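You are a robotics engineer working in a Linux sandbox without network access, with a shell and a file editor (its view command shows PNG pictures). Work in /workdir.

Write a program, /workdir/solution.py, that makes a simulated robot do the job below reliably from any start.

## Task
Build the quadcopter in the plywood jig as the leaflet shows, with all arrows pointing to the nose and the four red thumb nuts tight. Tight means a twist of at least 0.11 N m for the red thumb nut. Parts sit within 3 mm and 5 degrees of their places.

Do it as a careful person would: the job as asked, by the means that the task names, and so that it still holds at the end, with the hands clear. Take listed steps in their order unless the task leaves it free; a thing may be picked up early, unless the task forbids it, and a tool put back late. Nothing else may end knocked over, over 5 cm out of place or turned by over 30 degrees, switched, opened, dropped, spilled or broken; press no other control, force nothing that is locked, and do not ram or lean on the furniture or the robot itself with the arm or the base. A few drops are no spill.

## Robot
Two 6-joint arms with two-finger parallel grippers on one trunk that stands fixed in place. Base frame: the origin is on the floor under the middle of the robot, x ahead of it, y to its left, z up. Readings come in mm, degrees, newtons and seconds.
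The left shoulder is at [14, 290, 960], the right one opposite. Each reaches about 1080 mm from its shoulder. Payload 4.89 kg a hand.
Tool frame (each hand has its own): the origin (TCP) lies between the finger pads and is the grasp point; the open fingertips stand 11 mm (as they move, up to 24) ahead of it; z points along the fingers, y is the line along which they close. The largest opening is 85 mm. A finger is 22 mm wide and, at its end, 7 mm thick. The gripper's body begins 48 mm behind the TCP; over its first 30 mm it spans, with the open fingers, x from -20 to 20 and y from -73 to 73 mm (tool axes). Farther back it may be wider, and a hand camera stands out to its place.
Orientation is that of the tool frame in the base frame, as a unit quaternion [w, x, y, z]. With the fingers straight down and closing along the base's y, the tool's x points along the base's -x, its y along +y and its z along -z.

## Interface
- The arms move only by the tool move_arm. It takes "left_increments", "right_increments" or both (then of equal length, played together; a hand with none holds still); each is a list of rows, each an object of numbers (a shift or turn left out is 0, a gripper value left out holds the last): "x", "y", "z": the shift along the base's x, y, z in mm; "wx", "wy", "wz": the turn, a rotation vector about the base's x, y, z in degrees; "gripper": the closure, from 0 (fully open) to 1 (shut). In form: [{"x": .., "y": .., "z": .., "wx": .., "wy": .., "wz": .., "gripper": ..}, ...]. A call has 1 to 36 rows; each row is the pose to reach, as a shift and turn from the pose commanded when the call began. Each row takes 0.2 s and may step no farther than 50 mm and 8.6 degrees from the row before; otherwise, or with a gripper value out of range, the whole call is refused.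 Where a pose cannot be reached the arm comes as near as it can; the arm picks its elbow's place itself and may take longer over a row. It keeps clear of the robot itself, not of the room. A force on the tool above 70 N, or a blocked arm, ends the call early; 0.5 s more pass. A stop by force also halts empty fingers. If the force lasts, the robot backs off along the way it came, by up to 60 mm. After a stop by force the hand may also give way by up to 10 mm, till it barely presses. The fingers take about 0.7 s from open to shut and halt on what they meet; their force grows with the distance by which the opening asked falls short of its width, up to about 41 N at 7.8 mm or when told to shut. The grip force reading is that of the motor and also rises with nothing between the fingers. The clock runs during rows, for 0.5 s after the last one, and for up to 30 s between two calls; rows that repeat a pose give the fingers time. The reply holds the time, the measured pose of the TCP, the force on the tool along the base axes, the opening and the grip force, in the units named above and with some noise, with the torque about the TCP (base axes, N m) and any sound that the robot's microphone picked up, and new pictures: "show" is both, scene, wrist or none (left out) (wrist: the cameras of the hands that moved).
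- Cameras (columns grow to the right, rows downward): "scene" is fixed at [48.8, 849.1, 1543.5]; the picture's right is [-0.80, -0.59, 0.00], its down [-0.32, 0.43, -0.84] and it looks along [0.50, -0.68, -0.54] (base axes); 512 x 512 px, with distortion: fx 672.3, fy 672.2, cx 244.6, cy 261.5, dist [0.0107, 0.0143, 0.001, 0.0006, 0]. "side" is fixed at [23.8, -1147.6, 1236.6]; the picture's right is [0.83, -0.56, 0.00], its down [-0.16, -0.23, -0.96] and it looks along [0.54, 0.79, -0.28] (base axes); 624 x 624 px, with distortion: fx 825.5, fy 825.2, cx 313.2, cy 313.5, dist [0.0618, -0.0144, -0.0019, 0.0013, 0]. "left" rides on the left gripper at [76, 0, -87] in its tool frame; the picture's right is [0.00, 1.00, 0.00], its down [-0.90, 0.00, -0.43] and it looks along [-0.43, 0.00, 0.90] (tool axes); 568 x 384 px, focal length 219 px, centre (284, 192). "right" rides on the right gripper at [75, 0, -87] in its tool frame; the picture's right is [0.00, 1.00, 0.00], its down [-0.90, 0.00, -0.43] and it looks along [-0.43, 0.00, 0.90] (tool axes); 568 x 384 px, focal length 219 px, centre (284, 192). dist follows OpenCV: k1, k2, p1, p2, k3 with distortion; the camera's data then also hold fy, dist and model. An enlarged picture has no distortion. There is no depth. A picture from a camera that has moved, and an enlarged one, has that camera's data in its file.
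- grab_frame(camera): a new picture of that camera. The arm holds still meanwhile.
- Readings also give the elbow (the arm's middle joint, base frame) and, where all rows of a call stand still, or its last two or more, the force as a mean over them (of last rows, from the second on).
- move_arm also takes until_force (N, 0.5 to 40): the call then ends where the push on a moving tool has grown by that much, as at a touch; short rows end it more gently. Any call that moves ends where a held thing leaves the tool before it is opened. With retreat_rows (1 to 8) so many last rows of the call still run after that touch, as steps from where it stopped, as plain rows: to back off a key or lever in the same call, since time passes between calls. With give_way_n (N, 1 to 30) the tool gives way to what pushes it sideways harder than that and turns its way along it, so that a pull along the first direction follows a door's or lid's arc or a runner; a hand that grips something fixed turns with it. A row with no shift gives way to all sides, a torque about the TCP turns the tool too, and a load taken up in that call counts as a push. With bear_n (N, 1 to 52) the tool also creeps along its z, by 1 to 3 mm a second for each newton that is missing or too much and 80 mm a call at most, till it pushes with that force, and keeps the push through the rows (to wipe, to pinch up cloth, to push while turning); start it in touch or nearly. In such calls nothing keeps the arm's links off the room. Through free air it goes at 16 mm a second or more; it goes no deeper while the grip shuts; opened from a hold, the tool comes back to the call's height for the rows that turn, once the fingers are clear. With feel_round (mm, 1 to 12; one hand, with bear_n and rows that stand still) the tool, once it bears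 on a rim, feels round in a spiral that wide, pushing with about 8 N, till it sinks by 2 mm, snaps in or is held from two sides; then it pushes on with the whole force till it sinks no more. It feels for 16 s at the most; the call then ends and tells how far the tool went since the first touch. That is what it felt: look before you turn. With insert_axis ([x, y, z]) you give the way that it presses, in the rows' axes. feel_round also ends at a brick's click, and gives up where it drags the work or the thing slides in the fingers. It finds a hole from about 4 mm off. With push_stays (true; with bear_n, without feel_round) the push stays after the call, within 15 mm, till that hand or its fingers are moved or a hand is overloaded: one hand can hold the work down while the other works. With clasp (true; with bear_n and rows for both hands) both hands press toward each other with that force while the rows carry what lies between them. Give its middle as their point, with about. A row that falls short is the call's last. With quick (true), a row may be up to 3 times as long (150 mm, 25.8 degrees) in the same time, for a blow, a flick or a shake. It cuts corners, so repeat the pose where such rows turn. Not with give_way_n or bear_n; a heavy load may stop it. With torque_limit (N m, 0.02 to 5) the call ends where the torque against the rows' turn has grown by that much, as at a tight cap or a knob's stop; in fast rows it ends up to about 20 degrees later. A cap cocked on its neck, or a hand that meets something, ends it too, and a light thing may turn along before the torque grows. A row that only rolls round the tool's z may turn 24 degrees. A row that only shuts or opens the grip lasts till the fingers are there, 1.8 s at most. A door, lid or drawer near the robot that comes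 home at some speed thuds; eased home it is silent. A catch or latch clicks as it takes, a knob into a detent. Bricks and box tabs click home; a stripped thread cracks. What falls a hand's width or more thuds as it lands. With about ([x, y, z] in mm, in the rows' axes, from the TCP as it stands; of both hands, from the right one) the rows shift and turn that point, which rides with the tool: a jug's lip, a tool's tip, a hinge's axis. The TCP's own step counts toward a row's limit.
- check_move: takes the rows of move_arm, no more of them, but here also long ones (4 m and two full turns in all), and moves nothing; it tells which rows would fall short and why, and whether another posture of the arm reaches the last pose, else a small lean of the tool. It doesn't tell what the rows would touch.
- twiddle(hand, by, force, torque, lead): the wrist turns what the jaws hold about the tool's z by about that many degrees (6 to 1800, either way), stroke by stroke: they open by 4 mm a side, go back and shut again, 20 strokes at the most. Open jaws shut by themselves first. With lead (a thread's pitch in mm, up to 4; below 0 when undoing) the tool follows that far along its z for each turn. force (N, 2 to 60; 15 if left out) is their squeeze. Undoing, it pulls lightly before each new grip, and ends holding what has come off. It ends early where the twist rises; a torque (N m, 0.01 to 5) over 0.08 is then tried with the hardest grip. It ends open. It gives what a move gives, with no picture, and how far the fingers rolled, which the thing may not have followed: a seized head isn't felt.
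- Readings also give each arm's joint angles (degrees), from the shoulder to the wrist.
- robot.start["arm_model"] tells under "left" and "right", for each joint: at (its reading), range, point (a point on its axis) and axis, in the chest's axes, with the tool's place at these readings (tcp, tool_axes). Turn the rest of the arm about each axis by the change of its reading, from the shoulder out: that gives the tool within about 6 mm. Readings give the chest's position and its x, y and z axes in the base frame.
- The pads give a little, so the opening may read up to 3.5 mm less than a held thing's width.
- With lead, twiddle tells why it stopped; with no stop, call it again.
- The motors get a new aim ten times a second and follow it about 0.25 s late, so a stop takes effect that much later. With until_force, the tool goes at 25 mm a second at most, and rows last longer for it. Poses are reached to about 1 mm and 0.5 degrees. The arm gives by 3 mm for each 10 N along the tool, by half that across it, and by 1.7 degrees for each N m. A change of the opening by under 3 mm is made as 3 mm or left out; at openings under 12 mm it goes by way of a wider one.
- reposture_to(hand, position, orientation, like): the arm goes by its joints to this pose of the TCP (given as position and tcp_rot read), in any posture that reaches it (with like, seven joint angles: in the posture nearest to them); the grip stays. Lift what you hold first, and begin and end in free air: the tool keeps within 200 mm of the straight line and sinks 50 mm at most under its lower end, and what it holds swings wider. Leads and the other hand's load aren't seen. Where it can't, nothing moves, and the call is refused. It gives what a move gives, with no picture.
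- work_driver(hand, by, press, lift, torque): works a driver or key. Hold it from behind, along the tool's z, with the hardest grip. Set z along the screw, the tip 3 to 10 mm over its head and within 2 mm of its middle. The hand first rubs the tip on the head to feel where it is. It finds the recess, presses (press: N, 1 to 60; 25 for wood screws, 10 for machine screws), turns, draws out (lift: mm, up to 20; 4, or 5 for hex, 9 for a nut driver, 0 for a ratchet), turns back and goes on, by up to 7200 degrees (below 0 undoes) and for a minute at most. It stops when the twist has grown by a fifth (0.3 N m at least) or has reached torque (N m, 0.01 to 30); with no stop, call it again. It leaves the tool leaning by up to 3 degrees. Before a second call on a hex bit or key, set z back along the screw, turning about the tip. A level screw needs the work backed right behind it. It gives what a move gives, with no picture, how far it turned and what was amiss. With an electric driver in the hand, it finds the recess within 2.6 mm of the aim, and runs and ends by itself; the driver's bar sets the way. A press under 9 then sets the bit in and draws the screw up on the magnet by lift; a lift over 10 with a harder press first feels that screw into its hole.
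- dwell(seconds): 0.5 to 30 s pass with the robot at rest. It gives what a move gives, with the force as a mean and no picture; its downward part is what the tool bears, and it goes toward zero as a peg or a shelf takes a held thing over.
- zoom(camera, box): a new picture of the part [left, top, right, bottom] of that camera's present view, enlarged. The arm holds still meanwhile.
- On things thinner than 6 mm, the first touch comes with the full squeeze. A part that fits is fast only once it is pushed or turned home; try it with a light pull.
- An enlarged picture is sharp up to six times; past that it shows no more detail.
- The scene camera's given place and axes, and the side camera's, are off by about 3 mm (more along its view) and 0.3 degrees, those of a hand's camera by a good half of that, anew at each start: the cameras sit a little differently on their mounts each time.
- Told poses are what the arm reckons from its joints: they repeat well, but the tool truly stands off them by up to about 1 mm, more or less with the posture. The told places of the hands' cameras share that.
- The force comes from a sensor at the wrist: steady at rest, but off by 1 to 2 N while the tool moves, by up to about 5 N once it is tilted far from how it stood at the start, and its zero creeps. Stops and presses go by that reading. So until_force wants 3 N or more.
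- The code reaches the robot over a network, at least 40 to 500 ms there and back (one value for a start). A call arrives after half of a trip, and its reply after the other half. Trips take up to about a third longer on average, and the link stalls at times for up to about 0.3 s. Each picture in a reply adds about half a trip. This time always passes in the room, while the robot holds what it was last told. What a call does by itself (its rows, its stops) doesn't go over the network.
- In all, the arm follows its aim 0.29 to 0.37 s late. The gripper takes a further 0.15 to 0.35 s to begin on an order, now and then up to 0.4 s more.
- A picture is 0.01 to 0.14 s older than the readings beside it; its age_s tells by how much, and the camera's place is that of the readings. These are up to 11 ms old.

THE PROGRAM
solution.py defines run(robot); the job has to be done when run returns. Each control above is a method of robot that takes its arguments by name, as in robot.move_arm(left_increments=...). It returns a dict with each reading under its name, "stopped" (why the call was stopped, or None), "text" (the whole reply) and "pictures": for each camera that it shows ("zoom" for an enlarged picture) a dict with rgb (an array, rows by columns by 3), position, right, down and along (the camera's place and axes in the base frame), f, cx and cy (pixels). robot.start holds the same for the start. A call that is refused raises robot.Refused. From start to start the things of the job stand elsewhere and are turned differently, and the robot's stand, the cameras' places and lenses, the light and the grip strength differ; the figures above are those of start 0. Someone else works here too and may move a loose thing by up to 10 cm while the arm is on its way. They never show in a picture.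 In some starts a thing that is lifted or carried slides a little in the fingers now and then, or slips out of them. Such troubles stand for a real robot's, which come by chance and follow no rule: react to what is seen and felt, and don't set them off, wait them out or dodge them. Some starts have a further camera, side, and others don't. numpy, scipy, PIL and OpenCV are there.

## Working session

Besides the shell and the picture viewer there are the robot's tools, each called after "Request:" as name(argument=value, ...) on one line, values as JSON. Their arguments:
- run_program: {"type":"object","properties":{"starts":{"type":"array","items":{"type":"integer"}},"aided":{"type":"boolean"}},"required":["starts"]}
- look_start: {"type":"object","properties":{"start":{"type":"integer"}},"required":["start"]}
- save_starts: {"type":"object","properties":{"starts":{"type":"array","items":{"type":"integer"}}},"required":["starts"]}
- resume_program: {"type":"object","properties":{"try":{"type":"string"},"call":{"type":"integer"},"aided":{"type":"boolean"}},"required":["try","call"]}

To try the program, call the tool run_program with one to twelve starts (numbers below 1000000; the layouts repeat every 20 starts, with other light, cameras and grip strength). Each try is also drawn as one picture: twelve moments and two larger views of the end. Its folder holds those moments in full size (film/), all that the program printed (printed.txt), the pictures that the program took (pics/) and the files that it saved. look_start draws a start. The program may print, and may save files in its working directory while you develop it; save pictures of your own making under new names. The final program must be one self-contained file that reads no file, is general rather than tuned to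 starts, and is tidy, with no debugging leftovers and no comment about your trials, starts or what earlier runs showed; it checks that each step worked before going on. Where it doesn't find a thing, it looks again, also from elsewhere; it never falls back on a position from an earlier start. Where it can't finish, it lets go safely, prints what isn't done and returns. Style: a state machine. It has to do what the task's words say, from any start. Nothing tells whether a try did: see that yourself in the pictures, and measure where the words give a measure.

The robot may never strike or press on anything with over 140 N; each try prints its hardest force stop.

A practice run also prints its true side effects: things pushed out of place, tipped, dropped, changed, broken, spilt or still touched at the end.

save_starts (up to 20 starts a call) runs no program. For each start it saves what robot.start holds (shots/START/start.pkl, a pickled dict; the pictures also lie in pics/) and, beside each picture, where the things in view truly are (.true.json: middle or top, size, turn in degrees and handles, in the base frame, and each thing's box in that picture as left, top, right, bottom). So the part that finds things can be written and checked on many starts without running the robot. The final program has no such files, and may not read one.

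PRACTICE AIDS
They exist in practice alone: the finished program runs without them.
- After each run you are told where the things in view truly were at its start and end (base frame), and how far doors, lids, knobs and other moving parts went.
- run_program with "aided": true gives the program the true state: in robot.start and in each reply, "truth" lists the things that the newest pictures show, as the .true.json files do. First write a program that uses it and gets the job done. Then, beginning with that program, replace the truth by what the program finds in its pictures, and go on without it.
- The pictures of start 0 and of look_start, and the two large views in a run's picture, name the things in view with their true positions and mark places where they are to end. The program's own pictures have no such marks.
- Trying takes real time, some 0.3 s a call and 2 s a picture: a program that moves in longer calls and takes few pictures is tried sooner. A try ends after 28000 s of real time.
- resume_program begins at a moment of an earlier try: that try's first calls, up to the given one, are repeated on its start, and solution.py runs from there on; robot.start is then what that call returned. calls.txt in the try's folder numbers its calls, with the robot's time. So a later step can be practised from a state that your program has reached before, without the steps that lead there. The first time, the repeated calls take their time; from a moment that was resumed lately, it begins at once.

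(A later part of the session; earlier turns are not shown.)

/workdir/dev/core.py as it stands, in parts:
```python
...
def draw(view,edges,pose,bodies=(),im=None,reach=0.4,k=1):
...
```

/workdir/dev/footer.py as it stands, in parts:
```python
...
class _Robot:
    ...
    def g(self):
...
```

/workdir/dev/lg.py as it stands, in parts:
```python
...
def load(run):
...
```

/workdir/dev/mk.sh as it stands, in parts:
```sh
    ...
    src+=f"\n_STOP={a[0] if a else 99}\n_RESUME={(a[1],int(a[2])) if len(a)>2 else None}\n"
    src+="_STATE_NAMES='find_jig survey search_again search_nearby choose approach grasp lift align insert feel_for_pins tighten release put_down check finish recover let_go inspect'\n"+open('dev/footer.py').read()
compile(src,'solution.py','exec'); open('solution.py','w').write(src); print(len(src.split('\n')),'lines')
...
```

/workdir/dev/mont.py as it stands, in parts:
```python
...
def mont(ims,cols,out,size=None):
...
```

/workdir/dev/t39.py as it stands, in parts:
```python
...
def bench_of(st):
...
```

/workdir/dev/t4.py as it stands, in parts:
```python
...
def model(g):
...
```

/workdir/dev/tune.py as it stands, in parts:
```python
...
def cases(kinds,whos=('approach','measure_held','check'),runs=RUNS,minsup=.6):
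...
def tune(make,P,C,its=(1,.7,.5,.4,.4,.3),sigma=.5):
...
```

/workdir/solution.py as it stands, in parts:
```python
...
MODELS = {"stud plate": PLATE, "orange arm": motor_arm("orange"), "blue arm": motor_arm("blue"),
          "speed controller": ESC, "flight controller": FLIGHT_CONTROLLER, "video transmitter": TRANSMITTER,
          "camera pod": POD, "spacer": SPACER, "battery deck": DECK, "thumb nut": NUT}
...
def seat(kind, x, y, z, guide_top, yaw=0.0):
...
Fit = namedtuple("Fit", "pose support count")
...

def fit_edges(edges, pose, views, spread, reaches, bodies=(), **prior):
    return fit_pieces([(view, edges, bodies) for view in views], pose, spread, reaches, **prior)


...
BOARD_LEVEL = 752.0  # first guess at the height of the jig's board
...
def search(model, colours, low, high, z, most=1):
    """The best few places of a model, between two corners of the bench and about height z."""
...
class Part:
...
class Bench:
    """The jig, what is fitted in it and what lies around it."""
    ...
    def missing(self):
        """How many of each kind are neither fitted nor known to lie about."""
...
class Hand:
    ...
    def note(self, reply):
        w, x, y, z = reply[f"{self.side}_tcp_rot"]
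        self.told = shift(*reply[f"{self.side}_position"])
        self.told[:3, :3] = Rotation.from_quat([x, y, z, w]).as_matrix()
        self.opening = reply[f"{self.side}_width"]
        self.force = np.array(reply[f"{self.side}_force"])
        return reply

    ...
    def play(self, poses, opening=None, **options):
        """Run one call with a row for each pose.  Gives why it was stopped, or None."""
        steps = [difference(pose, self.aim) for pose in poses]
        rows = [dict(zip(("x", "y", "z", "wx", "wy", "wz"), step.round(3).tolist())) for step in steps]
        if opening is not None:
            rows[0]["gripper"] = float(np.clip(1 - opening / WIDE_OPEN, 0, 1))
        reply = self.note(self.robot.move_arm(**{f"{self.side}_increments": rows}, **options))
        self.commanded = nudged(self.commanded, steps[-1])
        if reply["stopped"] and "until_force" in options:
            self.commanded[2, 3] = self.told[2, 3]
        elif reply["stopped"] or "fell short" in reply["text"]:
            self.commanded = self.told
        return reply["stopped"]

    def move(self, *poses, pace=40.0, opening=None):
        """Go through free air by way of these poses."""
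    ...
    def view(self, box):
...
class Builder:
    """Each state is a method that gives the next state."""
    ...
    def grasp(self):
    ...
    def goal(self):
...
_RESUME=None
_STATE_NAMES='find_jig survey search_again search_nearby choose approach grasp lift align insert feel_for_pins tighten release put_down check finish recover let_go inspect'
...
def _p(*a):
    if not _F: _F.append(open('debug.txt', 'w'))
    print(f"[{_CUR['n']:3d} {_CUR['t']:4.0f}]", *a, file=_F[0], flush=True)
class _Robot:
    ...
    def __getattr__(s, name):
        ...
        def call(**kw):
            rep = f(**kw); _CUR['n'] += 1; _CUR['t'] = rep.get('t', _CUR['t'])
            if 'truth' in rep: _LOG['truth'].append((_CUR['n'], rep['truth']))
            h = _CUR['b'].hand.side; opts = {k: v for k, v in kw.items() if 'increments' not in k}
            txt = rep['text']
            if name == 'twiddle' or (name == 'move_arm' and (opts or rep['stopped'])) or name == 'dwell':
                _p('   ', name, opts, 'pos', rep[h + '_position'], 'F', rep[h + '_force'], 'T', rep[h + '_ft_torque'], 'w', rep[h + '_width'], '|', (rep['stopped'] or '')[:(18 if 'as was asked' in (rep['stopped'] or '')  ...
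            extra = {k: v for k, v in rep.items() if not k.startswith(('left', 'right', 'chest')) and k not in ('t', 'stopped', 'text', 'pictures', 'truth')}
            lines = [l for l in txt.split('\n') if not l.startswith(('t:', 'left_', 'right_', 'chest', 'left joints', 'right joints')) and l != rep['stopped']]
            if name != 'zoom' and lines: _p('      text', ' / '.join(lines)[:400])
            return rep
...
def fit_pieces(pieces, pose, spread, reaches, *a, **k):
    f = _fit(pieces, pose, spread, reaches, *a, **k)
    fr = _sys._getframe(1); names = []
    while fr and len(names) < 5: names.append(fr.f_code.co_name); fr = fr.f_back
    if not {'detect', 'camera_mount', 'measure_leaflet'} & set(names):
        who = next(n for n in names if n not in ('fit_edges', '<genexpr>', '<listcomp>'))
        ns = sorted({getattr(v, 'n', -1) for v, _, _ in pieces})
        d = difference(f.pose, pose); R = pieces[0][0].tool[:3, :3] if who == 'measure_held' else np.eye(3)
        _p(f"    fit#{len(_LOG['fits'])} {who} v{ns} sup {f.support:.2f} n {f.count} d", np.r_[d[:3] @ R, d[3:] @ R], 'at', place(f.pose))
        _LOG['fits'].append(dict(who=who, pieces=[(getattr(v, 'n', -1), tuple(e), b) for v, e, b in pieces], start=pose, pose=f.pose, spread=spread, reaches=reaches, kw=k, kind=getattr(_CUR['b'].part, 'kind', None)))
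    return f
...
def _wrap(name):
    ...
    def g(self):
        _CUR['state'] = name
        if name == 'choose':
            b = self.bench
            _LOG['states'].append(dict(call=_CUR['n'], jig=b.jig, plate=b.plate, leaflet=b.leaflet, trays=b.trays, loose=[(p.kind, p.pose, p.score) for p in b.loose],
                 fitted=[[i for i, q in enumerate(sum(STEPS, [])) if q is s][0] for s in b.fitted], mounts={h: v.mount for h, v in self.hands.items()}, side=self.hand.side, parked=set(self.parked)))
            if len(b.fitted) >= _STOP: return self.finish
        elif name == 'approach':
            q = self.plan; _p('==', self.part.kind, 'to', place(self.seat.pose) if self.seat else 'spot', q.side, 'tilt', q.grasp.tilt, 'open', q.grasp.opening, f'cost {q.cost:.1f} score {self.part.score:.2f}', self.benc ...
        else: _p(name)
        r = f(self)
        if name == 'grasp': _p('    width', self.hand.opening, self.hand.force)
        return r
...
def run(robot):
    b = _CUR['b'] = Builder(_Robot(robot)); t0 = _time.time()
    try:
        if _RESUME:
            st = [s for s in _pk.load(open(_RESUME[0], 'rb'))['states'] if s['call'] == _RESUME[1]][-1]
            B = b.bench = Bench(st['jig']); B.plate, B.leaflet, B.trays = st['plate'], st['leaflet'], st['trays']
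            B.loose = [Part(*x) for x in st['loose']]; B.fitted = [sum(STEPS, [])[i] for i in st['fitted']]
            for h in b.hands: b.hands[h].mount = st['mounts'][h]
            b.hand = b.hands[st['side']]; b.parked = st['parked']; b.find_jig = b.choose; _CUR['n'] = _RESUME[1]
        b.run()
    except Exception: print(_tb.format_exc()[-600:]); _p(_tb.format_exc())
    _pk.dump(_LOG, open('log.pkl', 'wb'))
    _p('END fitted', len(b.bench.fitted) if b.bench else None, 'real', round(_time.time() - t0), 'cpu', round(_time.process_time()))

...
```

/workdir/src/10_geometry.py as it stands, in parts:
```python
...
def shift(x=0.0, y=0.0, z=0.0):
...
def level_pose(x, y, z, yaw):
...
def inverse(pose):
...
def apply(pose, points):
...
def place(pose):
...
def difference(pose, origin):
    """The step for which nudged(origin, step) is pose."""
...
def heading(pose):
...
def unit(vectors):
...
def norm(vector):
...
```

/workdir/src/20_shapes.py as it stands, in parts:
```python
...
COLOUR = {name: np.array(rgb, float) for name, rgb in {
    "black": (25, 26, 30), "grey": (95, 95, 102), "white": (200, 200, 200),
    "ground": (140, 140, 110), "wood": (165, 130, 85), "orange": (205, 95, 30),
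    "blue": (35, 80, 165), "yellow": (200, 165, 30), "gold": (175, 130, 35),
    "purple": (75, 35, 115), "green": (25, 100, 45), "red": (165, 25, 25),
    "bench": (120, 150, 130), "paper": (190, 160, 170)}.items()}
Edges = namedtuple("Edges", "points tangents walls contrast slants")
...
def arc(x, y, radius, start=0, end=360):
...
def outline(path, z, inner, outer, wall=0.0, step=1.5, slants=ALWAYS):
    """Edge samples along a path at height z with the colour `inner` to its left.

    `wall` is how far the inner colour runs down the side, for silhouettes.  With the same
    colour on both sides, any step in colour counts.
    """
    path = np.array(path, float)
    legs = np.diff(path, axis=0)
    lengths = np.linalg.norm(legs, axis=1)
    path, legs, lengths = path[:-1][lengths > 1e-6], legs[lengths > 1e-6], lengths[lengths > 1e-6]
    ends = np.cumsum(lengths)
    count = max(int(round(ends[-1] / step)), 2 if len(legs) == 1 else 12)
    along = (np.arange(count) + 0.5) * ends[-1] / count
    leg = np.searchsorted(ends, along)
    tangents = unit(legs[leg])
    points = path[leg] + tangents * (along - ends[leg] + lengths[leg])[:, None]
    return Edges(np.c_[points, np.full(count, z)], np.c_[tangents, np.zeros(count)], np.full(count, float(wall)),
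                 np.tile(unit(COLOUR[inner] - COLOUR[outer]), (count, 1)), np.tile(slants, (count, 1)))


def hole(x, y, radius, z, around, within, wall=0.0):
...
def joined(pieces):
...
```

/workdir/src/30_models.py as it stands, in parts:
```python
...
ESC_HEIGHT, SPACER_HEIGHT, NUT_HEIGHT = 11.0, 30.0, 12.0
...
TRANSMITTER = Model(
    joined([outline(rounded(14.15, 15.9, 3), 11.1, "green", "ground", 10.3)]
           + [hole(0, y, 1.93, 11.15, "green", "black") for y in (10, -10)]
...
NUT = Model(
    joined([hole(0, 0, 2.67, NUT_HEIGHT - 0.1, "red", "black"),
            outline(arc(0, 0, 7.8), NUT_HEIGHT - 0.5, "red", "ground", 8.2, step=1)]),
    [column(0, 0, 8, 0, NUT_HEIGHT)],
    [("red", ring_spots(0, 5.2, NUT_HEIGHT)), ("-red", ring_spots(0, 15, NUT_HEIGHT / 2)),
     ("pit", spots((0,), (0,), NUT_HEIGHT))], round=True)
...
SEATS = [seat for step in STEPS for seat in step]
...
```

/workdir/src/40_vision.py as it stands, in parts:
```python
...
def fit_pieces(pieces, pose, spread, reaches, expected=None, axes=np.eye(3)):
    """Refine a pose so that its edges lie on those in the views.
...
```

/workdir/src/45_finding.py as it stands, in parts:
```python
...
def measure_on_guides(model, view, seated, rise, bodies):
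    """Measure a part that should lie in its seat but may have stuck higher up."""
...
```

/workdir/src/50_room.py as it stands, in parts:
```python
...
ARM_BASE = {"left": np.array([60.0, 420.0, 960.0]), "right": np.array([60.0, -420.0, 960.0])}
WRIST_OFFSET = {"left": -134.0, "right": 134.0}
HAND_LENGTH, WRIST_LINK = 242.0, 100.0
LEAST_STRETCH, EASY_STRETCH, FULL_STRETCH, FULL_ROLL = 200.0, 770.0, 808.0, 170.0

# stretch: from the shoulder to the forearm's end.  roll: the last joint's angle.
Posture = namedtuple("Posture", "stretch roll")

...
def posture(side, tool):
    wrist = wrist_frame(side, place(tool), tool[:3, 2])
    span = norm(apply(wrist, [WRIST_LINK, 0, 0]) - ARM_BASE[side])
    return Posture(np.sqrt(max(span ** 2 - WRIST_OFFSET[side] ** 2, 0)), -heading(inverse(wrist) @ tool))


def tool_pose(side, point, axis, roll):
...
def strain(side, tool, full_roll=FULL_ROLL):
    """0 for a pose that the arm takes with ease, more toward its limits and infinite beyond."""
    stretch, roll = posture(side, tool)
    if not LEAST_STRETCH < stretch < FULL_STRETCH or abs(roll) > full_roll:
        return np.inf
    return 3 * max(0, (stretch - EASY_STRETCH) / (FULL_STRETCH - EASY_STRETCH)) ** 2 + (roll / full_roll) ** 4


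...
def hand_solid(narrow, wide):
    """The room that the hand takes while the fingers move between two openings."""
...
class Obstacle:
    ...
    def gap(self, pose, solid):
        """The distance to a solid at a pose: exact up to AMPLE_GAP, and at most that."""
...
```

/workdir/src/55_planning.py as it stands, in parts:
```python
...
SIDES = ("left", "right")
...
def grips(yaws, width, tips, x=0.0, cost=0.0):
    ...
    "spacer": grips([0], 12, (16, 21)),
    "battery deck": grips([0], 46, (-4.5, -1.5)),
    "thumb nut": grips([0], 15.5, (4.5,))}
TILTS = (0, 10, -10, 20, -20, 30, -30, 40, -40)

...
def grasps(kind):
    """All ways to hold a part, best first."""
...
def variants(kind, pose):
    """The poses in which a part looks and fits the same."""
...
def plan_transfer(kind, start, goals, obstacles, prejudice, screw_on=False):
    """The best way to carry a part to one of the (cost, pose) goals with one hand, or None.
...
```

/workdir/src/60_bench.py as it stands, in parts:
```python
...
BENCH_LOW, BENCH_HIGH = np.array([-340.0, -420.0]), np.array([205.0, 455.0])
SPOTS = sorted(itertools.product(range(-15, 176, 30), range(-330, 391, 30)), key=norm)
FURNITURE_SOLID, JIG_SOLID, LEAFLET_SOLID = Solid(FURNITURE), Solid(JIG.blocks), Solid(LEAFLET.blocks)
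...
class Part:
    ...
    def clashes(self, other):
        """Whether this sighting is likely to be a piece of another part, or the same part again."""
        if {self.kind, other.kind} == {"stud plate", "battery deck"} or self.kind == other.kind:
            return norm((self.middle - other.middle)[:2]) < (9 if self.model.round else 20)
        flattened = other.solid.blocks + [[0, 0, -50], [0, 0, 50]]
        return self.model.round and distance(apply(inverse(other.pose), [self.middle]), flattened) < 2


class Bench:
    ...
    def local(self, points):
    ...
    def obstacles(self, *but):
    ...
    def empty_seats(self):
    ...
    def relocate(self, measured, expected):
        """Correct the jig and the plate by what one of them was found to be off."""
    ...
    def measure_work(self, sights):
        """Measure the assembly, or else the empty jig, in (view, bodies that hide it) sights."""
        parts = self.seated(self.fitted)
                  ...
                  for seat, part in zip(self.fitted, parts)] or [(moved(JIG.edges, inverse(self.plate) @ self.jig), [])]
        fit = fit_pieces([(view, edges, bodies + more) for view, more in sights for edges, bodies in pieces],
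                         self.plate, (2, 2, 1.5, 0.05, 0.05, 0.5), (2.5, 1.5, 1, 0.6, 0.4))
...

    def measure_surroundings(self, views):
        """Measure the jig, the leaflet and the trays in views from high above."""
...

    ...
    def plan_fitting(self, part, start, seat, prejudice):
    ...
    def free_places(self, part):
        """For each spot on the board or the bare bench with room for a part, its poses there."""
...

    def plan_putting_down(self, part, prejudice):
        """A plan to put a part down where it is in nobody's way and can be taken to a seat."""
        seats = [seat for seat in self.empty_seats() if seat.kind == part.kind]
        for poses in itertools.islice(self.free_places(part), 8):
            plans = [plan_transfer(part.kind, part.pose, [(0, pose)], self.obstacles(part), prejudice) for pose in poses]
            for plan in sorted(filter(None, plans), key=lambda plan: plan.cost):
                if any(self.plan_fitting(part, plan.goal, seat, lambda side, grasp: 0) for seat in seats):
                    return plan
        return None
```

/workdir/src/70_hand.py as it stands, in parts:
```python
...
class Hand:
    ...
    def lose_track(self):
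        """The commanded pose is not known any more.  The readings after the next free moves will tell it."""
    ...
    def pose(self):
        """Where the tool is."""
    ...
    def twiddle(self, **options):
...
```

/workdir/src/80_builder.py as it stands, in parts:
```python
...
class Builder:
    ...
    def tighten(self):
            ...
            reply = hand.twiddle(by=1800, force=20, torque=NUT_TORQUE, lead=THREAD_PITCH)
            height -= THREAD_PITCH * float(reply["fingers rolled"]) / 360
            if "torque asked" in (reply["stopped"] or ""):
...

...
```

```bash
cd /workdir && grep -h "SHORT thumb" runs/018_start2[28]/debug.txt runs/016*/debug.txt | cut -c1-100; python - <<'E'
p='src/20_shapes.py'; s=open(p).read()
s=s.replace('''    `wall` is how far the inner colour runs down the side, for silhouettes.  With the same
    colour on both sides, any step in colour counts.
''','''    `outer` may name several colours.  With the same colour on both sides, any step in colour
    counts.  `wall` is how far the inner colour runs down the side, for silhouettes.
''')
s=s.replace('''    return Edges(np.c_[points, np.full(count, z)], np.c_[tangents, np.zeros(count)], np.full(count, float(wall)),
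                 np.tile(unit(COLOUR[inner] - COLOUR[outer]), (count, 1)), np.tile(slants, (count, 1)))''','''    contrast = unit(sum(unit(COLOUR[inner] - COLOUR[name]) for name in outer.split()))
    return Edges(np.c_[points, np.full(count, z)], np.c_[tangents, np.zeros(count)], np.full(count, float(wall)),
                 np.tile(contrast, (count, 1)), np.tile(slants, (count, 1)))''')
open(p,'w').write(s)
p='src/30_models.py'; s=open(p).read()
s=s.replace('"red", "ground", 8.2','"red", "ground black", 8.2').replace('"green", "ground", 10.3','"green", "ground black", 10.3')
open(p,'w').write(s)
E
cd dev; cat > t49.py <<'E'
from tune import *
def nut(kind,r0,z0,r1,z1,w): return joined([hole(0,0,r0,z0,"red","black"),outline(arc(0,0,r1),z1,"red","ground black",w,step=1)])
C=cases(('thumb nut',),whos=('approach','measure_held'))
P=tune(nut,dict(r0=2.67,z0=11.9,r1=7.8,z1=11.5,w=8.2),C)
ims=[]
for r,ns in (('018_start22',(131,)),('018_start28',(120,144))):
    L=load(r)
    for n in ns:
        f=L['fits'][n]; v=L['V'][f['pieces'][0][0]]; ims.append(draw(v,nut(0,**P),f['start']))
    for f in L['fits']:
        if f['kind']=='thumb nut' and f['who']=='check':
            v=L['V'][f['pieces'][0][0]]; g=measure_on_guides(NUT._replace(edges=nut(0,**P)),v,f['start'],8.5,[]); print(round(g.support,2),difference(g.pose,f['start'])); ims.append(draw(v,nut(0,**P),g.pose))
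mont(ims[:9],3,'/workdir/v/a.png')
E
python t49.py
```

```text
[347  705]     SHORT thumb nut [-0.07  0.32  3.18 -0.2   0.05  0.21] rise 8.5
[365  741]     SHORT thumb nut [-0.35 -0.26  4.69  0.02  0.    0.02] rise 8.5
[382  770]     SHORT thumb nut [ 0.11 -0.18  4.52 -0.07 -0.04 -0.07] rise 8.5
[413  842]     SHORT thumb nut [-0.78 -0.16  4.72  0.19  0.26  0.05] rise 8.5
[308  620]     SHORT thumb nut [-0.33  0.29  2.15 -0.3   0.06  0.22] rise 8.5
[325  652]     SHORT thumb nut [-0.22 -0.1   4.12  0.19  0.05 -0.28] rise 8.5
[390  922]     SHORT thumb nut [ 0.08  0.45  7.06 -0.   -0.26  0.1 ] rise 8.5
[407  958]     SHORT thumb nut [-0.24  0.6  -0.49 -0.03 -0.11 -0.18] rise 8.5
[309  561]     SHORT thumb nut [-0.6  -0.23  4.26 -0.05  0.01 -0.23] rise 8.5
[329  742]     SHORT thumb nut [-0.04  0.01  4.98  0.08  0.09 -0.13] rise 8.5
[349  924]     SHORT thumb nut [ 0.06 -0.24  5.02  0.11 -0.05 -0.16] rise 8.5
[369 1105]     SHORT thumb nut [-0.17  0.13  4.66  0.03 -0.19 -0.17] rise 8.5
{'r0': 2.71, 'z0': 11.92, 'r1': 7.78, 'z1': 11.48, 'w': 8.2}
approach [0.83 0.85 0.88 0.94]
measure_held [0.92 0.94 0.94 1.  ]
check [0. 0. 0. 0.]
0.97 [-0.14 -0.07  4.04  0.25 -0.59 -0.  ]
0.88 [-0.03  0.11  3.74 -0.37  0.25  0.01]
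0.86 [-0.01  0.04  3.99  0.    0.32 -0.01]
0.86 [-0.01  0.03  3.51 -0.07  0.17 -0.  ]
0.97 [-0.09  0.02  4.26 -0.25 -0.55 -0.01]
0.13 [-0.07  0.02  9.93 -0.05 -0.3  -0.  ]
0.14 [ 0.06  0.07  2.41 -0.4   0.31 -0.  ]
0.06 [ 0.   -0.01  7.2   0.03  0.01  0.  ]
```

View /workdir/v/a.png

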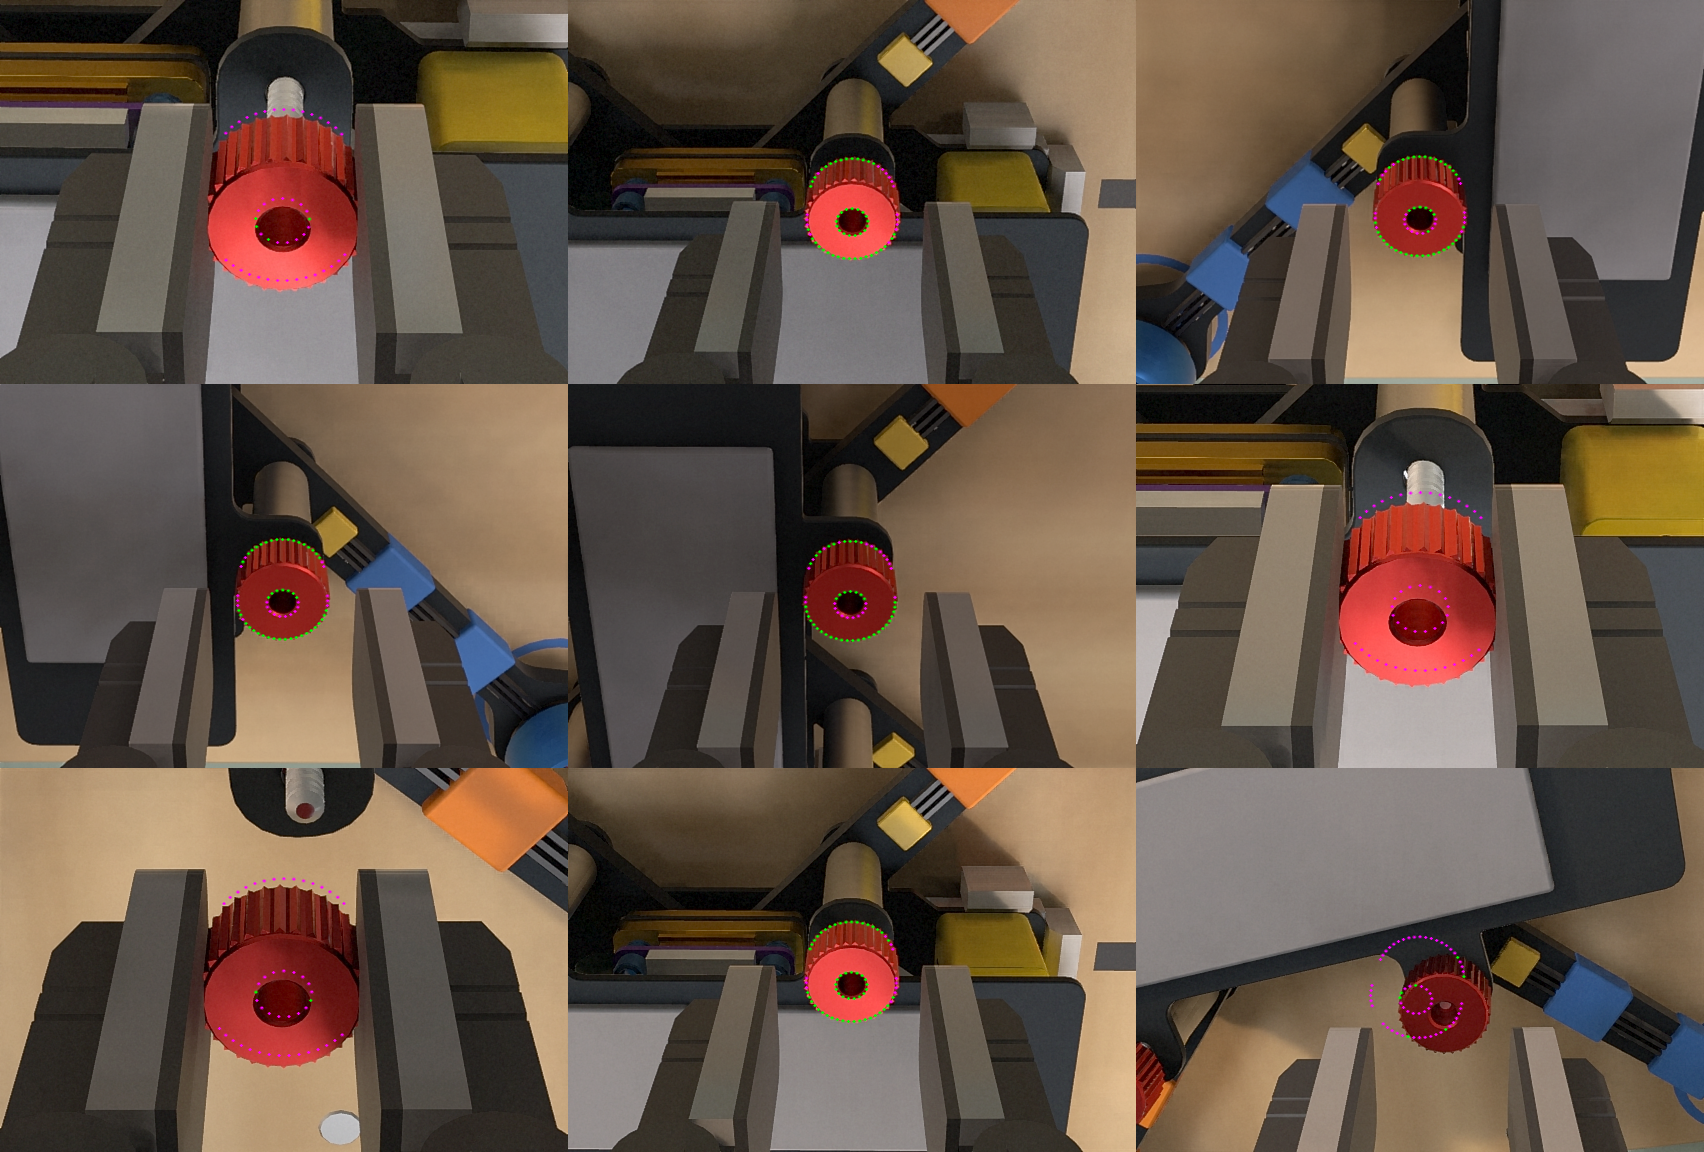

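```bash
cd /workdir && python - <<'E'
p='src/30_models.py'; s=open(p).read()
s=s.replace('hole(0, 0, 2.67, NUT_HEIGHT','hole(0, 0, 2.7, NUT_HEIGHT')
open(p,'w').write(s)
p='src/60_bench.py'; s=open(p).read()
old=s[s.index("        fit = fit_pieces([(view, edges, bodies + more)"):s.index("    def measure_surroundings")]
s=s.replace(old,'''        pieces = [(view, edges, bodies + more) for view, more in sights for edges, bodies in pieces]
        fit = fit_pieces(pieces, self.plate, (2, 2, 1.5, 0.05, 0.05, 0.5), (2.5, 1.5, 1, 0.6, 0.4))
        if fit.support < 0.5:
            fit = max(fit, fit_pieces(pieces, self.plate, (8, 8, 1.5, 0.05, 0.05, 3), (12, 8, 6, 4, 2.5, 1.5, 1, 0.6, 0.4)),
                      key=lambda fit: fit.support)
        if fit.support > 0.35:
            self.relocate(fit.pose, self.plate)

''')
s=s.replace('''            return norm((self.middle - other.middle)[:2]) < (9 if self.model.round else 20)
''','''            return norm((self.middle - other.middle)[:2]) < min(1.8 * self.solid.high[1], 20)
''')
open(p,'w').write(s)
E
cd dev; cat > t50.py <<'E'
from t39 import *
B=bench_of(pickle.load(open('b/12.pkl','rb'))); B.fitted=SEATS[:-1]; p=min([p for p in B.loose if p.kind=='thumb nut'],key=lambda p:B.local(p.middle)[0]); B.loose=[p]
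print(p.middle,B.local(place(B.leaflet)),apply(inverse(B.leaflet),p.middle))
O=B.obstacles(p)
for g in grasps('thumb nut'):
    if g.opening>25: continue
    R=[]
    for side in SIDES:
      for v in variants('thumb nut',level_pose(*place(p.pose),0)):
        t=v@g.pose; st=posture(side,t).stretch; up=posture(side,shift(z=90)@t).stretch
        if st<830: R.append((side[0],round(heading(v)),round(st),round(up),round(posture(side,t).roll),[round(o.gap(t,hand_solid(g.width,g.opening)),1) for o in O[:3:2]]))
    if R: print(g.tilt,*R,sep='\n   ')
E
python t50.py
```

```text
[1096.79 -217.57  746.01] [-165.37  -69.78  -12.  ] [-54.84 266.94 -83.1 ]
40
   ('r', 165, 825, 822, 163, [np.float64(4.4), np.float64(-16.7)])
   ('r', 180, 811, 808, 177, [np.float64(4.4), np.float64(-8.9)])
   ('r', -165, 807, 804, -170, [np.float64(4.4), np.float64(-4.5)])
   ('r', -150, 813, 811, -155, [np.float64(4.4), np.float64(3.9)])
   ('r', -135, 829, 828, -140, [np.float64(4.4), 9.0])
-40
   ('r', 0, 811, 808, -3, [np.float64(4.4), np.float64(-8.9)])
   ('r', 15, 807, 804, 10, [np.float64(4.4), np.float64(-4.5)])
   ('r', 30, 813, 811, 25, [np.float64(4.4), np.float64(3.9)])
   ('r', 45, 829, 828, 40, [np.float64(4.4), 9.0])
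   ('r', -15, 825, 822, -17, [np.float64(4.4), np.float64(-16.7)])
```

```bash
cd /workdir && python - <<'E'
import pickle,numpy as np
np.set_printoptions(precision=1,suppress=True)
st=pickle.load(open('shots/0/start.pkl','rb'))
m=st['arm_model']['right']
print(m if not isinstance(m,dict) else {k:(v if k!='joints' else [(j['at'],j['range'],j['point'],j['axis']) for j in v]) for k,v in m.items()})
E
python - <<'E'
import cv2
a=cv2.imread('/workdir/shots/0/pics/'+[f for f in __import__('os').listdir('/workdir/shots/0/pics') if f.endswith('side.png')][0]); cv2.imwrite('/workdir/v/a.png',cv2.resize(a,None,fx=1.5,fy=1.5))
E
```

```text
{'at': [-21.84, 6.91, 0.0, 99.42, 106.35, 90.0, -21.82], 'range': [[-170.0, 170.0], [-95.0, 112.0], [0.0, 0.0], [2.0, 164.0], [-66.0, 273.0], [-170.0, 170.0], [-175.0, 175.0]], 'point': [[60.0, -420.0, 0.0], [111.4, -291.9, 0.0], [111.4, -291.9, 0.0], [110.1, -432.5, 421.9], [459.3, -572.5, 311.6], [506.5, -454.6, 311.6], [599.4, -491.8, 211.7]], 'axis': [[0.0, 0.0, 1.0], [0.3721, 0.9282, 0.0], [0.0, 0.0, 0.0], [0.3721, 0.9282, 0.0], [-0.3721, -0.9282, 0.0], [-0.9282, 0.3721, -0.0002], [0.0002, 0.0, -1.0]], 'slides': [False, False, False, False, False, False, False], 'tcp': [599.4, -491.8, 69.6], 'tool_axes': [[-1.0, 0.0005, -0.0002], [0.0005, 1.0, 0.0], [0.0002, 0.0, -1.0]]}
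```

View /workdir/v/a.png

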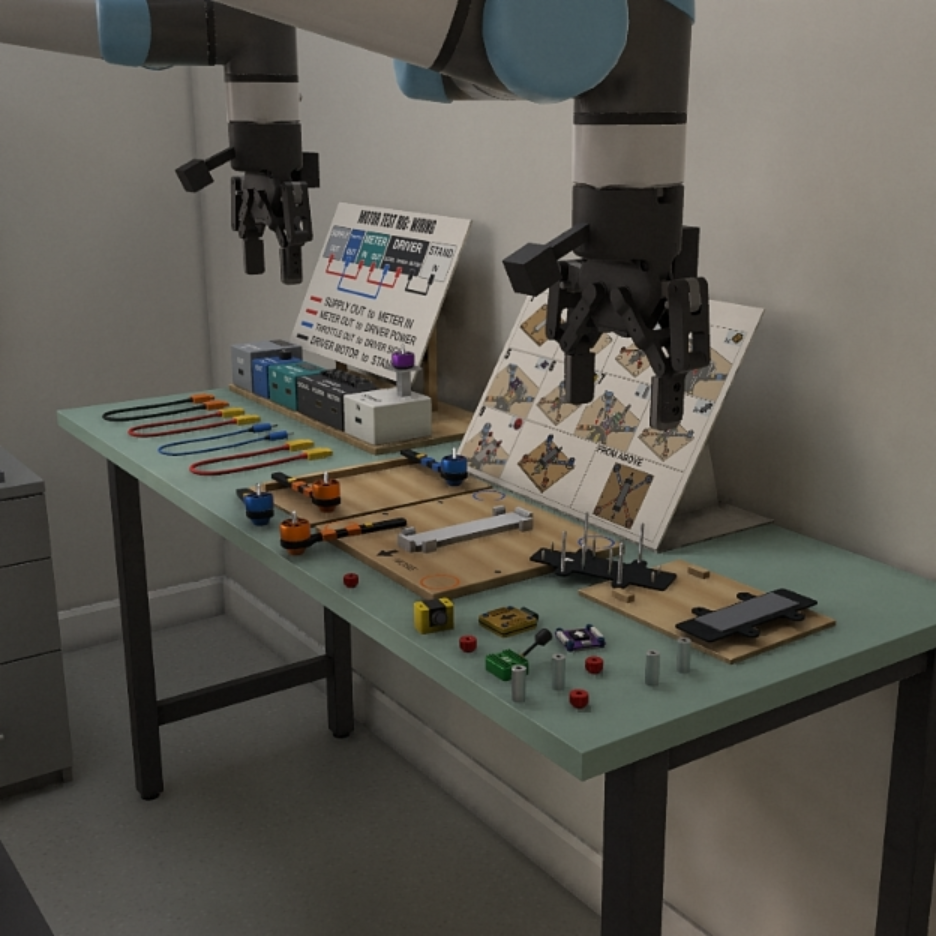

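```bash
cd /workdir && python - <<'E'
p='src/50_room.py'; s=open(p).read()
s=s.replace('''LEAST_STRETCH, EASY_STRETCH, FULL_STRETCH, FULL_ROLL = 200.0, 770.0, 808.0, 170.0

# stretch: from the shoulder to the forearm's end.  roll: the last joint's angle.
Posture = namedtuple("Posture", "stretch roll")''','''LEAST_STRETCH, EASY_STRETCH, FULL_STRETCH, FULL_ROLL = 200.0, 770.0, 810.0, 168.0
LOWEST_FOREARM = BOARD_LEVEL + 100

# stretch: from the shoulder to the forearm's end.  height: of that end.  roll: the last joint's angle.
Posture = namedtuple("Posture", "stretch height roll")''')
s=s.replace('''    span = norm(apply(wrist, [WRIST_LINK, 0, 0]) - ARM_BASE[side])
    return Posture(np.sqrt(max(span ** 2 - WRIST_OFFSET[side] ** 2, 0)), -heading(inverse(wrist) @ tool))''','''    end = apply(wrist, [WRIST_LINK, 0, 0])
    stretch = np.sqrt(max(norm(end - ARM_BASE[side]) ** 2 - WRIST_OFFSET[side] ** 2, 0))
    return Posture(stretch, end[2], -heading(inverse(wrist) @ tool))''')
s=s.replace('''    stretch, roll = posture(side, tool)
    if not LEAST_STRETCH < stretch < FULL_STRETCH or abs(roll) > full_roll:''','''    stretch, height, roll = posture(side, tool)
    if not LEAST_STRETCH < stretch < FULL_STRETCH or height < LOWEST_FOREARM or abs(roll) > full_roll:''')
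open(p,'w').write(s)
p='src/55_planning.py'; s=open(p).read()
s=s.replace("TILTS = (0, 10, -10, 20, -20, 30, -30, 40, -40)","TILTS = (0, 10, -10, 20, -20, 30, -30, 40, -40, 47, -47)")
s=s.replace('''    "battery deck": grips([0], 46, (-4.5, -1.5)),
    "thumb nut": grips([0], 15.5, (4.5,))}''','''    "battery deck": grips([0], 46, (-4.5, -1.5)) + grips([0], 46, (0.6,), cost=20),
    "thumb nut": grips([0], 15.5, (4.5,))}''')
open(p,'w').write(s)
E
cat > dev/footer.py <<'E'

# ================= development only =================
import pickle as _pk, sys as _sys, time as _time, traceback as _tb, re as _re, resource as _res
np.set_printoptions(precision=2, suppress=True, linewidth=200)
_LOG = dict(views=[], fits=[], truth=[], states=[])
_CUR = dict(b=None, t=0, n=0, state='', start=None)
_F = []
def _p(*a):
    if not _F: _F.append(open('debug.txt', 'w'))
    print(f"[{_CUR['n']:3d} {_CUR['t']:4.0f}]", *a, file=_F[0], flush=True)
class _Robot:
    def __init__(s, r): s._r = r; s.start = r.start; s.Refused = r.Refused
    def __getattr__(s, name):
        f = getattr(s._r, name)
        def call(**kw):
            try: rep = f(**kw)
            except s.Refused as e: _p('REFUSED', name, str(e)[:300]); raise
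            _CUR['n'] += 1; _CUR['t'] = rep.get('t', _CUR['t']); _CUR['rep'] = rep
            if 'truth' in rep: _LOG['truth'].append((_CUR['n'], rep['truth']))
            h = _CUR['b'].hand.side; opts = {k: v for k, v in kw.items() if 'increments' not in k}
            txt = rep['text']
            if name == 'twiddle' or (name == 'move_arm' and (opts or rep['stopped'])) or name == 'dwell':
                _p('   ', name, opts, 'pos', rep[h + '_position'], 'F', rep[h + '_force'], 'T', rep[h + '_ft_torque'], 'w', rep[h + '_width'], '|', (rep['stopped'] or '')[:(18 if 'as was asked' in (rep['stopped'] or '') else 300)], len(kw.get(h + '_increments', [])))
            lines = [l for l in txt.split('\n') if not l.startswith(('t:', 'left_', 'right_', 'chest', 'left joints', 'right joints')) and l != rep['stopped']]
            if name != 'zoom' and lines: _p('      text', ' / '.join(lines)[:400])
            if name == 'twiddle' and 'fingers rolled' not in rep:
                _p('NOKEY', list(rep)); rep['fingers rolled'] = float(_re.search(r'rolled: (-?[\d.]+)', txt).group(1))
            return rep
        return call
_view = Hand.view
def _hview(self, box):
    v = _view(self, box); v.n = len(_LOG['views'])
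    _LOG['views'].append(dict(jpg=cv2.imencode('.png', v.rgb)[1], camera=v.camera, tool=v.tool, focal=v.focal, centre=v.centre, fingers=v.fingers, call=_CUR['n'], state=_CUR['state'], side=self.side))
    return v
Hand.view = _hview
def _note(who, pieces, start, f, spread=None, kw={}, extra=''):
    d = difference(f.pose, start)
    _p(f"    fit#{len(_LOG['fits'])} {who} v{sorted({getattr(v, 'n', -1) for v, _, _ in pieces})} sup {f.support:.2f} n {f.count} d", d, 'at', place(f.pose), extra)
    _LOG['fits'].append(dict(who=who, pieces=[(getattr(v, 'n', -1), tuple(e), b) for v, e, b in pieces], start=start, pose=f.pose, spread=spread, kw=kw, kind=getattr(_CUR['b'].part, 'kind', None)))
_fit = fit_pieces
def fit_pieces(pieces, pose, spread, reaches, *a, **k):
    f = _fit(pieces, pose, spread, reaches, *a, **k)
    fr = _sys._getframe(1); names = []
    while fr and len(names) < 5: names.append(fr.f_code.co_name); fr = fr.f_back
    who = next(n for n in names if n not in ('fit_edges', '<genexpr>', '<listcomp>'))
    if who in ('approach', 'measure_work', 'find_jig'): _note(who, pieces, pose, f, spread, k)
    return f
_track = track_held
def track_held(model, view, held):
    f, mv = _track(model, view, held); p = shift(*apply(inverse(held), [0, 0, 15]))
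    _note('measure_held', [(view, model.edges, ())], view.tool @ held, f._replace(pose=view.tool @ f.pose), extra=f'MOVED {difference(f.pose @ p, held @ p)[[0, 2, 4]]}' if mv else '')
    return f, mv
_guides = measure_on_guides
def measure_on_guides(model, view, seated, rise, bodies):
    f = _guides(model, view, seated, rise, bodies); _note('check', [(view, model.edges, bodies)], seated, f); return f
_refine = refine
def refine(kind, pose, colours):
    m = _refine(kind, pose, colours)
    if _CUR['state'] == 'approach': _note('refine', [(colours[0].view, MODELS[kind].edges, ())], pose, Fit(m.pose, m.score, 0))
    return m
_stock = Bench.take_stock
def _st(self, sightings, views):
    _stock(self, sightings, views)
    _p('    stock: missing', dict(self.missing()), 'weak', [(p.kind, round(p.score, 2), self.local(p.middle).round().tolist()) for p in self.loose if p.score < .62], 'v', [v.n for v in views])
Bench.take_stock = _st
_short = Builder.short
def _sh(self):
    if _CUR.get('short') != _CUR['n']: _p('    SHORT', self.part.kind, difference(self.hand.pose @ self.held, self.goal()), 'rise', round(self.seat.rise, 1))
    _CUR['short'] = _CUR['n']; return _short(self)
Builder.short = _sh
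def _wrap(name):
    f = getattr(Builder, name)
    def g(self, *a):
        _CUR['state'] = name
        if name == 'choose':
            b = self.bench
            _LOG['states'].append(dict(call=_CUR['n'], jig=b.jig, plate=b.plate, leaflet=b.leaflet, trays=b.trays, loose=[(p.kind, p.pose, p.score) for p in b.loose],
                 fitted=[SEATS.index(s) for s in b.fitted], mounts={h: v.mount for h, v in self.hands.items()}, side=self.hand.side, parked=set(self.parked)))
            if len(b.fitted) >= _STOP: return self.finish
        elif name == 'approach':
            q = self.plan; _p('==', self.part.kind, 'to', place(self.seat.pose) if self.seat else f'spot {self.bench.local(place(q.goal)).round()}', q.side, 'tilt', q.grasp.tilt, 'open', q.grasp.opening, f'cost {q.cost:.1f} score {self.part.score:.2f}', self.bench.local(self.part.middle).round())
        else: _p(name, *a)
        r = f(self, *a)
        if name == 'grasp': _p('    width', self.hand.opening)
        return r
    g.__name__ = name
    setattr(Builder, name, g)
def run(robot):
    for n in _STATE_NAMES.split():
        if hasattr(Builder, n): _wrap(n)
    b = _CUR['b'] = Builder(_Robot(robot)); t0 = _time.time()
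    m = _re.search(r'start(\d+)', __import__('os').getcwd()); _CUR['start'] = int(m.group(1)) if m else None; _p('START', _CUR['start'], __import__('os').getcwd())
    try:
        if _RESUME:
            st = [s for s in _pk.load(open(_RESUME[0], 'rb'))['states'] if s['call'] == _RESUME[1]][-1]
            B = b.bench = Bench(st['jig']); B.plate, B.leaflet, B.trays = st['plate'], st['leaflet'], st['trays']
            B.loose = [Part(*x) for x in st['loose']]; B.fitted = [SEATS[i] for i in st['fitted']]
            for h in b.hands: b.hands[h].mount = st['mounts'][h]
            b.hand = b.hands[st['side']]; b.parked = st['parked']; b.find_jig = b.choose; _CUR['n'] = _RESUME[1]
        b.run()
    except Exception: print(_tb.format_exc()[-600:]); _p(_tb.format_exc())
    _pk.dump(_LOG, open('log.pkl', 'wb'))
    _p('END fitted', len(b.bench.fitted) if b.bench else None, 'real', round(_time.time() - t0), 'cpu', round(_time.process_time()), 'MB', _res.getrusage(0).ru_maxrss // 1024)
E
cat > dev/exp_torque.py <<'E'

#TEMP torque experiment on the last nut
_tighten = Builder.tighten
def _t2(self):
    nxt = _tighten(self)
    if len(self.bench.fitted) < 17 or not self.part.tight: return nxt
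    h = self.hand; R = self.robot; K = h.side + '_increments'
    def rep(r, tag): h.note(r); _p('EXP', tag, round(heading(h.told), 1), 'F', r[h.side + '_force'], 'T', r[h.side + '_ft_torque'], r[h.side + '_width'], r[h.side + '_joint angles'][-1])
    t = shift(z=1) @ self.goal() @ self.plan.grasp.pose
    h.move(tool_pose(h.side, place(t), t[:3, 2], 0), pace=5)
    rep(R.dwell(seconds=1), 'open'); rep(R.move_arm(**{K: [{'gripper': 1}] * 6}), 'shut'); rep(R.dwell(seconds=1), 'shut')
    if int(self.bench.jig[1, 3] + 500) // 50 % 2:
        for lim in (.05, .08, .11, .14, .17, .2, .25, .3):
            rep(R.move_arm(**{K: [{'wz': .5 * k} for k in range(1, 21)]}, torque_limit=lim), f'undo {lim}')
            rep(R.dwell(seconds=1), '  rest'); rep(R.move_arm(**{K: [{'gripper': .7}] * 4}), '  open'); rep(R.move_arm(**{K: [{'gripper': 1}] * 5}), '  shut')
    else:
        rep(R.move_arm(**{K: [{'gripper': .7}] * 4}), '  open')
        for tq in (.12, .17, .22, .3, .4, .6): rep(R.twiddle(hand=h.side, by=360, force=20, torque=tq, lead=.7), f'twiddle {tq}')
    h.lose_track()
    return nxt
Builder.tighten = _t2
E
python - <<'E'
p='/workdir/dev/mk.sh'; s=open(p).read()
s=s.replace("insert feel_for_pins tighten release put_down check finish recover let_go inspect","insert tighten release put_down put_back check finish recover back_off give_up")
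s=s.replace("+open('dev/footer.py').read()","+open('dev/footer.py').read()+''.join(open(f'dev/exp_{e}.py').read() for e in __import__('os').environ.get('EXP','').split())")
open(p,'w').write(s)
E
cat > dev/dbg.sh <<'E'
#!/bin/bash
# condensed debug log of a run
grep -v -E "fit#.*approach v\[[0-9]+\] |\] (grasp|lift|align|insert|release|check)$" /workdir/runs/$1*/debug.txt | cut -c1-${2:-220} | sed 's/move_arm {.until_force.: /feel /; s/measure_//; s/  */ /g; s/\[ /[/g'
E
cat > dev/sum.sh <<'E'
#!/bin/bash
# what was unusual in the runs of a batch
for d in /workdir/runs/$1*; do echo "--- $(basename $d)"; python3 - $d <<'P'
import sys,re
try: L=open(sys.argv[1]+'/debug.txt').read().split('\n')
except Exception: L=[]
kind=''; n=0; out=[]; mv=[]
for l in L:
    t=l[:10].replace(' ','/',0)
    if '] ==' in l: kind=l.split('== ')[1].split(' to')[0]; spot='spot' in l; out+=[f'{t} relay {l[13:120]}'] if spot else []
    elif 'MOVED' in l: mv.append(kind.split()[-1]+re.sub(r'\s+',' ',l.split('MOVED')[1]).replace('[ ','['))
    elif 'SHORT' in l:
        z=float(l.split('[')[2].split(']')[0].split()[2])
        if z>(6 if 'nut' in l else 2.2) or z<(3.3 if 'nut' in l else -1.5): out.append(f'{t} short {kind} {z}')
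    elif re.search(r'\] (recover|search_|put_back|back_off|give_up|REFUSED|NOKEY|END|Traceback)|Error|bear_n|out of reach|heard|sound',l): out.append(f'{t} ({kind}) '+re.sub(r'\s+',' ',l[10:])[:230])
    elif 'stock' in l and 'missing {} weak []' not in l: out.append(re.sub(r'\s+',' ',l)[:200])
print('\n'.join(out)); 
if mv: print('  slides:',' '.join(mv))
P
done
E
chmod +x dev/sum.sh; cd dev; python plan.py 12 7 19 9; cd ..; EXP=torque dev/mk.sh; python -m pyflakes solution.py 2>&1 | head
```

```text
12: ba:L20/13 sc:R/12 vt:R-10/10 !!thumb nut[[-261.0, 199.0, -6.0]]  [17s]
7: sc:L10/11 fc:L-10/11 vt:~L-40/15[-15,-90] !!thumb nut[[54.0, 138.0, -6.0], [55.0, 148.0, -6.0]]  [32s]
19: sc:L-20/13 fc:L-10/10 vt:~L-20/6[-15,-90] tn:~L-30/10[-15,-90] tn:~R-30/13[-15,90]  [28s]
9: sc:~R30/16[-15,-90] sc:L10/11 fc:~R-40/22[-15,90] vt:L-10/10 s:R-30/9  [21s]
1832 lines
python3.13: No module named pyflakes
```

```bash
cd /workdir/dev; sed -i 's/if st<830: R/if st<812: R/; s/round(posture(side,t).roll)/round(posture(side,t).roll),round(posture(side,t).height)/; s/round(o.gap(t,hand_solid(g.width,g.opening)),1)/round(float(o.gap(t,hand_solid(g.width,g.opening))),1)/' t50.py; cat >> t50.py <<'E'
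for poses in itertools.islice(B.free_places(p),8):
    q=plan_transfer(p.kind,p.pose,[(0,poses[0])],O,lambda *a:0); print(B.local(place(poses[0])),q and (q.cost,q.grasp.tilt))
E
python t50.py
```

```text
[1096.79 -217.57  746.01] [-165.37  -69.78  -12.  ] [-54.84 266.94 -83.1 ]
40
   ('r', 180, 811, 808, 177, 891, [4.4, -8.9])
   ('r', -165, 807, 804, -170, 892, [4.4, -4.5])
-40
   ('r', 0, 811, 808, -3, 891, [4.4, -8.9])
   ('r', 15, 807, 804, 10, 892, [4.4, -4.5])
47
   ('r', 180, 799, 793, 177, 861, [4.4, -8.9])
   ('r', -165, 795, 789, -171, 862, [4.4, -2.9])
   ('r', -150, 801, 796, -157, 867, [4.4, 6.9])
-47
   ('r', 0, 799, 793, -3, 861, [4.4, -8.9])
   ('r', 15, 795, 789, 9, 862, [4.4, -2.9])
   ('r', 30, 801, 796, 23, 867, [4.4, 6.9])
[-15. -60.   0.] None
[-15.  60.   0.] (np.float64(20.358788243266883), -47)
[ 15. -60.  -0.] (np.float64(28.306973530923084), -47)
[15. 60. -0.] (np.float64(20.975293841849474), -47)
[-15. -90.   0.] (np.float64(19.09697797537529), -47)
[-15.  90.   0.] (np.float64(19.04510531374231), -47)
[ 15. -90.  -0.] (np.float64(19.454933489902665), -47)
[15. 90. -0.] (np.float64(19.13135958217847), -47)
```

```bash
cd /workdir && python - <<'E'
p='src/60_bench.py'; s=open(p).read()
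s=s[:s.index("    def plan_putting_down")]+'''    def plan_putting_down(self, part, prejudice):
        """A plan to put a part down where it is in nobody's way and can be taken to a seat, or None."""
        seats, obstacles, options = [seat for seat in self.empty_seats() if seat.kind == part.kind], self.obstacles(part), []
        for poses in itertools.islice(self.free_places(part), 14):
            for plan in filter(None, (plan_transfer(part.kind, part.pose, [(0, pose)], obstacles, prejudice) for pose in poses)):
                onward = (self.plan_fitting(part, plan.goal, seat, lambda side, grasp: 0) for seat in seats)
                options += [(plan.cost + other.cost, plan) for other in itertools.islice(filter(None, onward), 1)]
            if len(options) > 5:
                break
        return min(options, key=lambda option: option[0])[1] if options else None
'''
s=s.replace('''SPOTS = sorted(itertools.product(range(-15, 176, 30), range(-330, 391, 30)), key=norm)''','''SPOTS = sorted((spot for spot in itertools.product(range(-15, 176, 30), range(-330, 391, 30)) if norm(spot) > 80), key=norm)''')
open(p,'w').write(s)
E
cd dev; cat >> t50.py <<'E'
print(B.plan_putting_down(p,lambda *a:0))
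for s in SEATS[-4:]:
    B.fitted=[q for q in SEATS if q is not s]; q=B.plan_putting_down(p,lambda *a:0); print(place(s.pose), q and q.cost, [(side,round(posture(side,B.plate@s.pose@grasps('thumb nut')[0].pose).stretch)) for side in SIDES])
E
python t50.py | tail -5; python plan.py 12
```

```text
       [   0.  ,    0.  ,    0.  ,    1.  ]]))
[32.  32.  40.5] 19.04510531374231 [('left', 778), ('right', 728)]
[-32.   32.   40.5] 19.04510531374231 [('left', 833), ('right', 786)]
[-32.  -32.   40.5] None [('left', 802), ('right', 814)]
[ 32.  -32.   40.5] 19.04510531374231 [('left', 746), ('right', 758)]
12: ba:L20/13 sc:R/12 vt:R-10/10 !!thumb nut[[-261.0, 199.0, -6.0]]  [21s]
```

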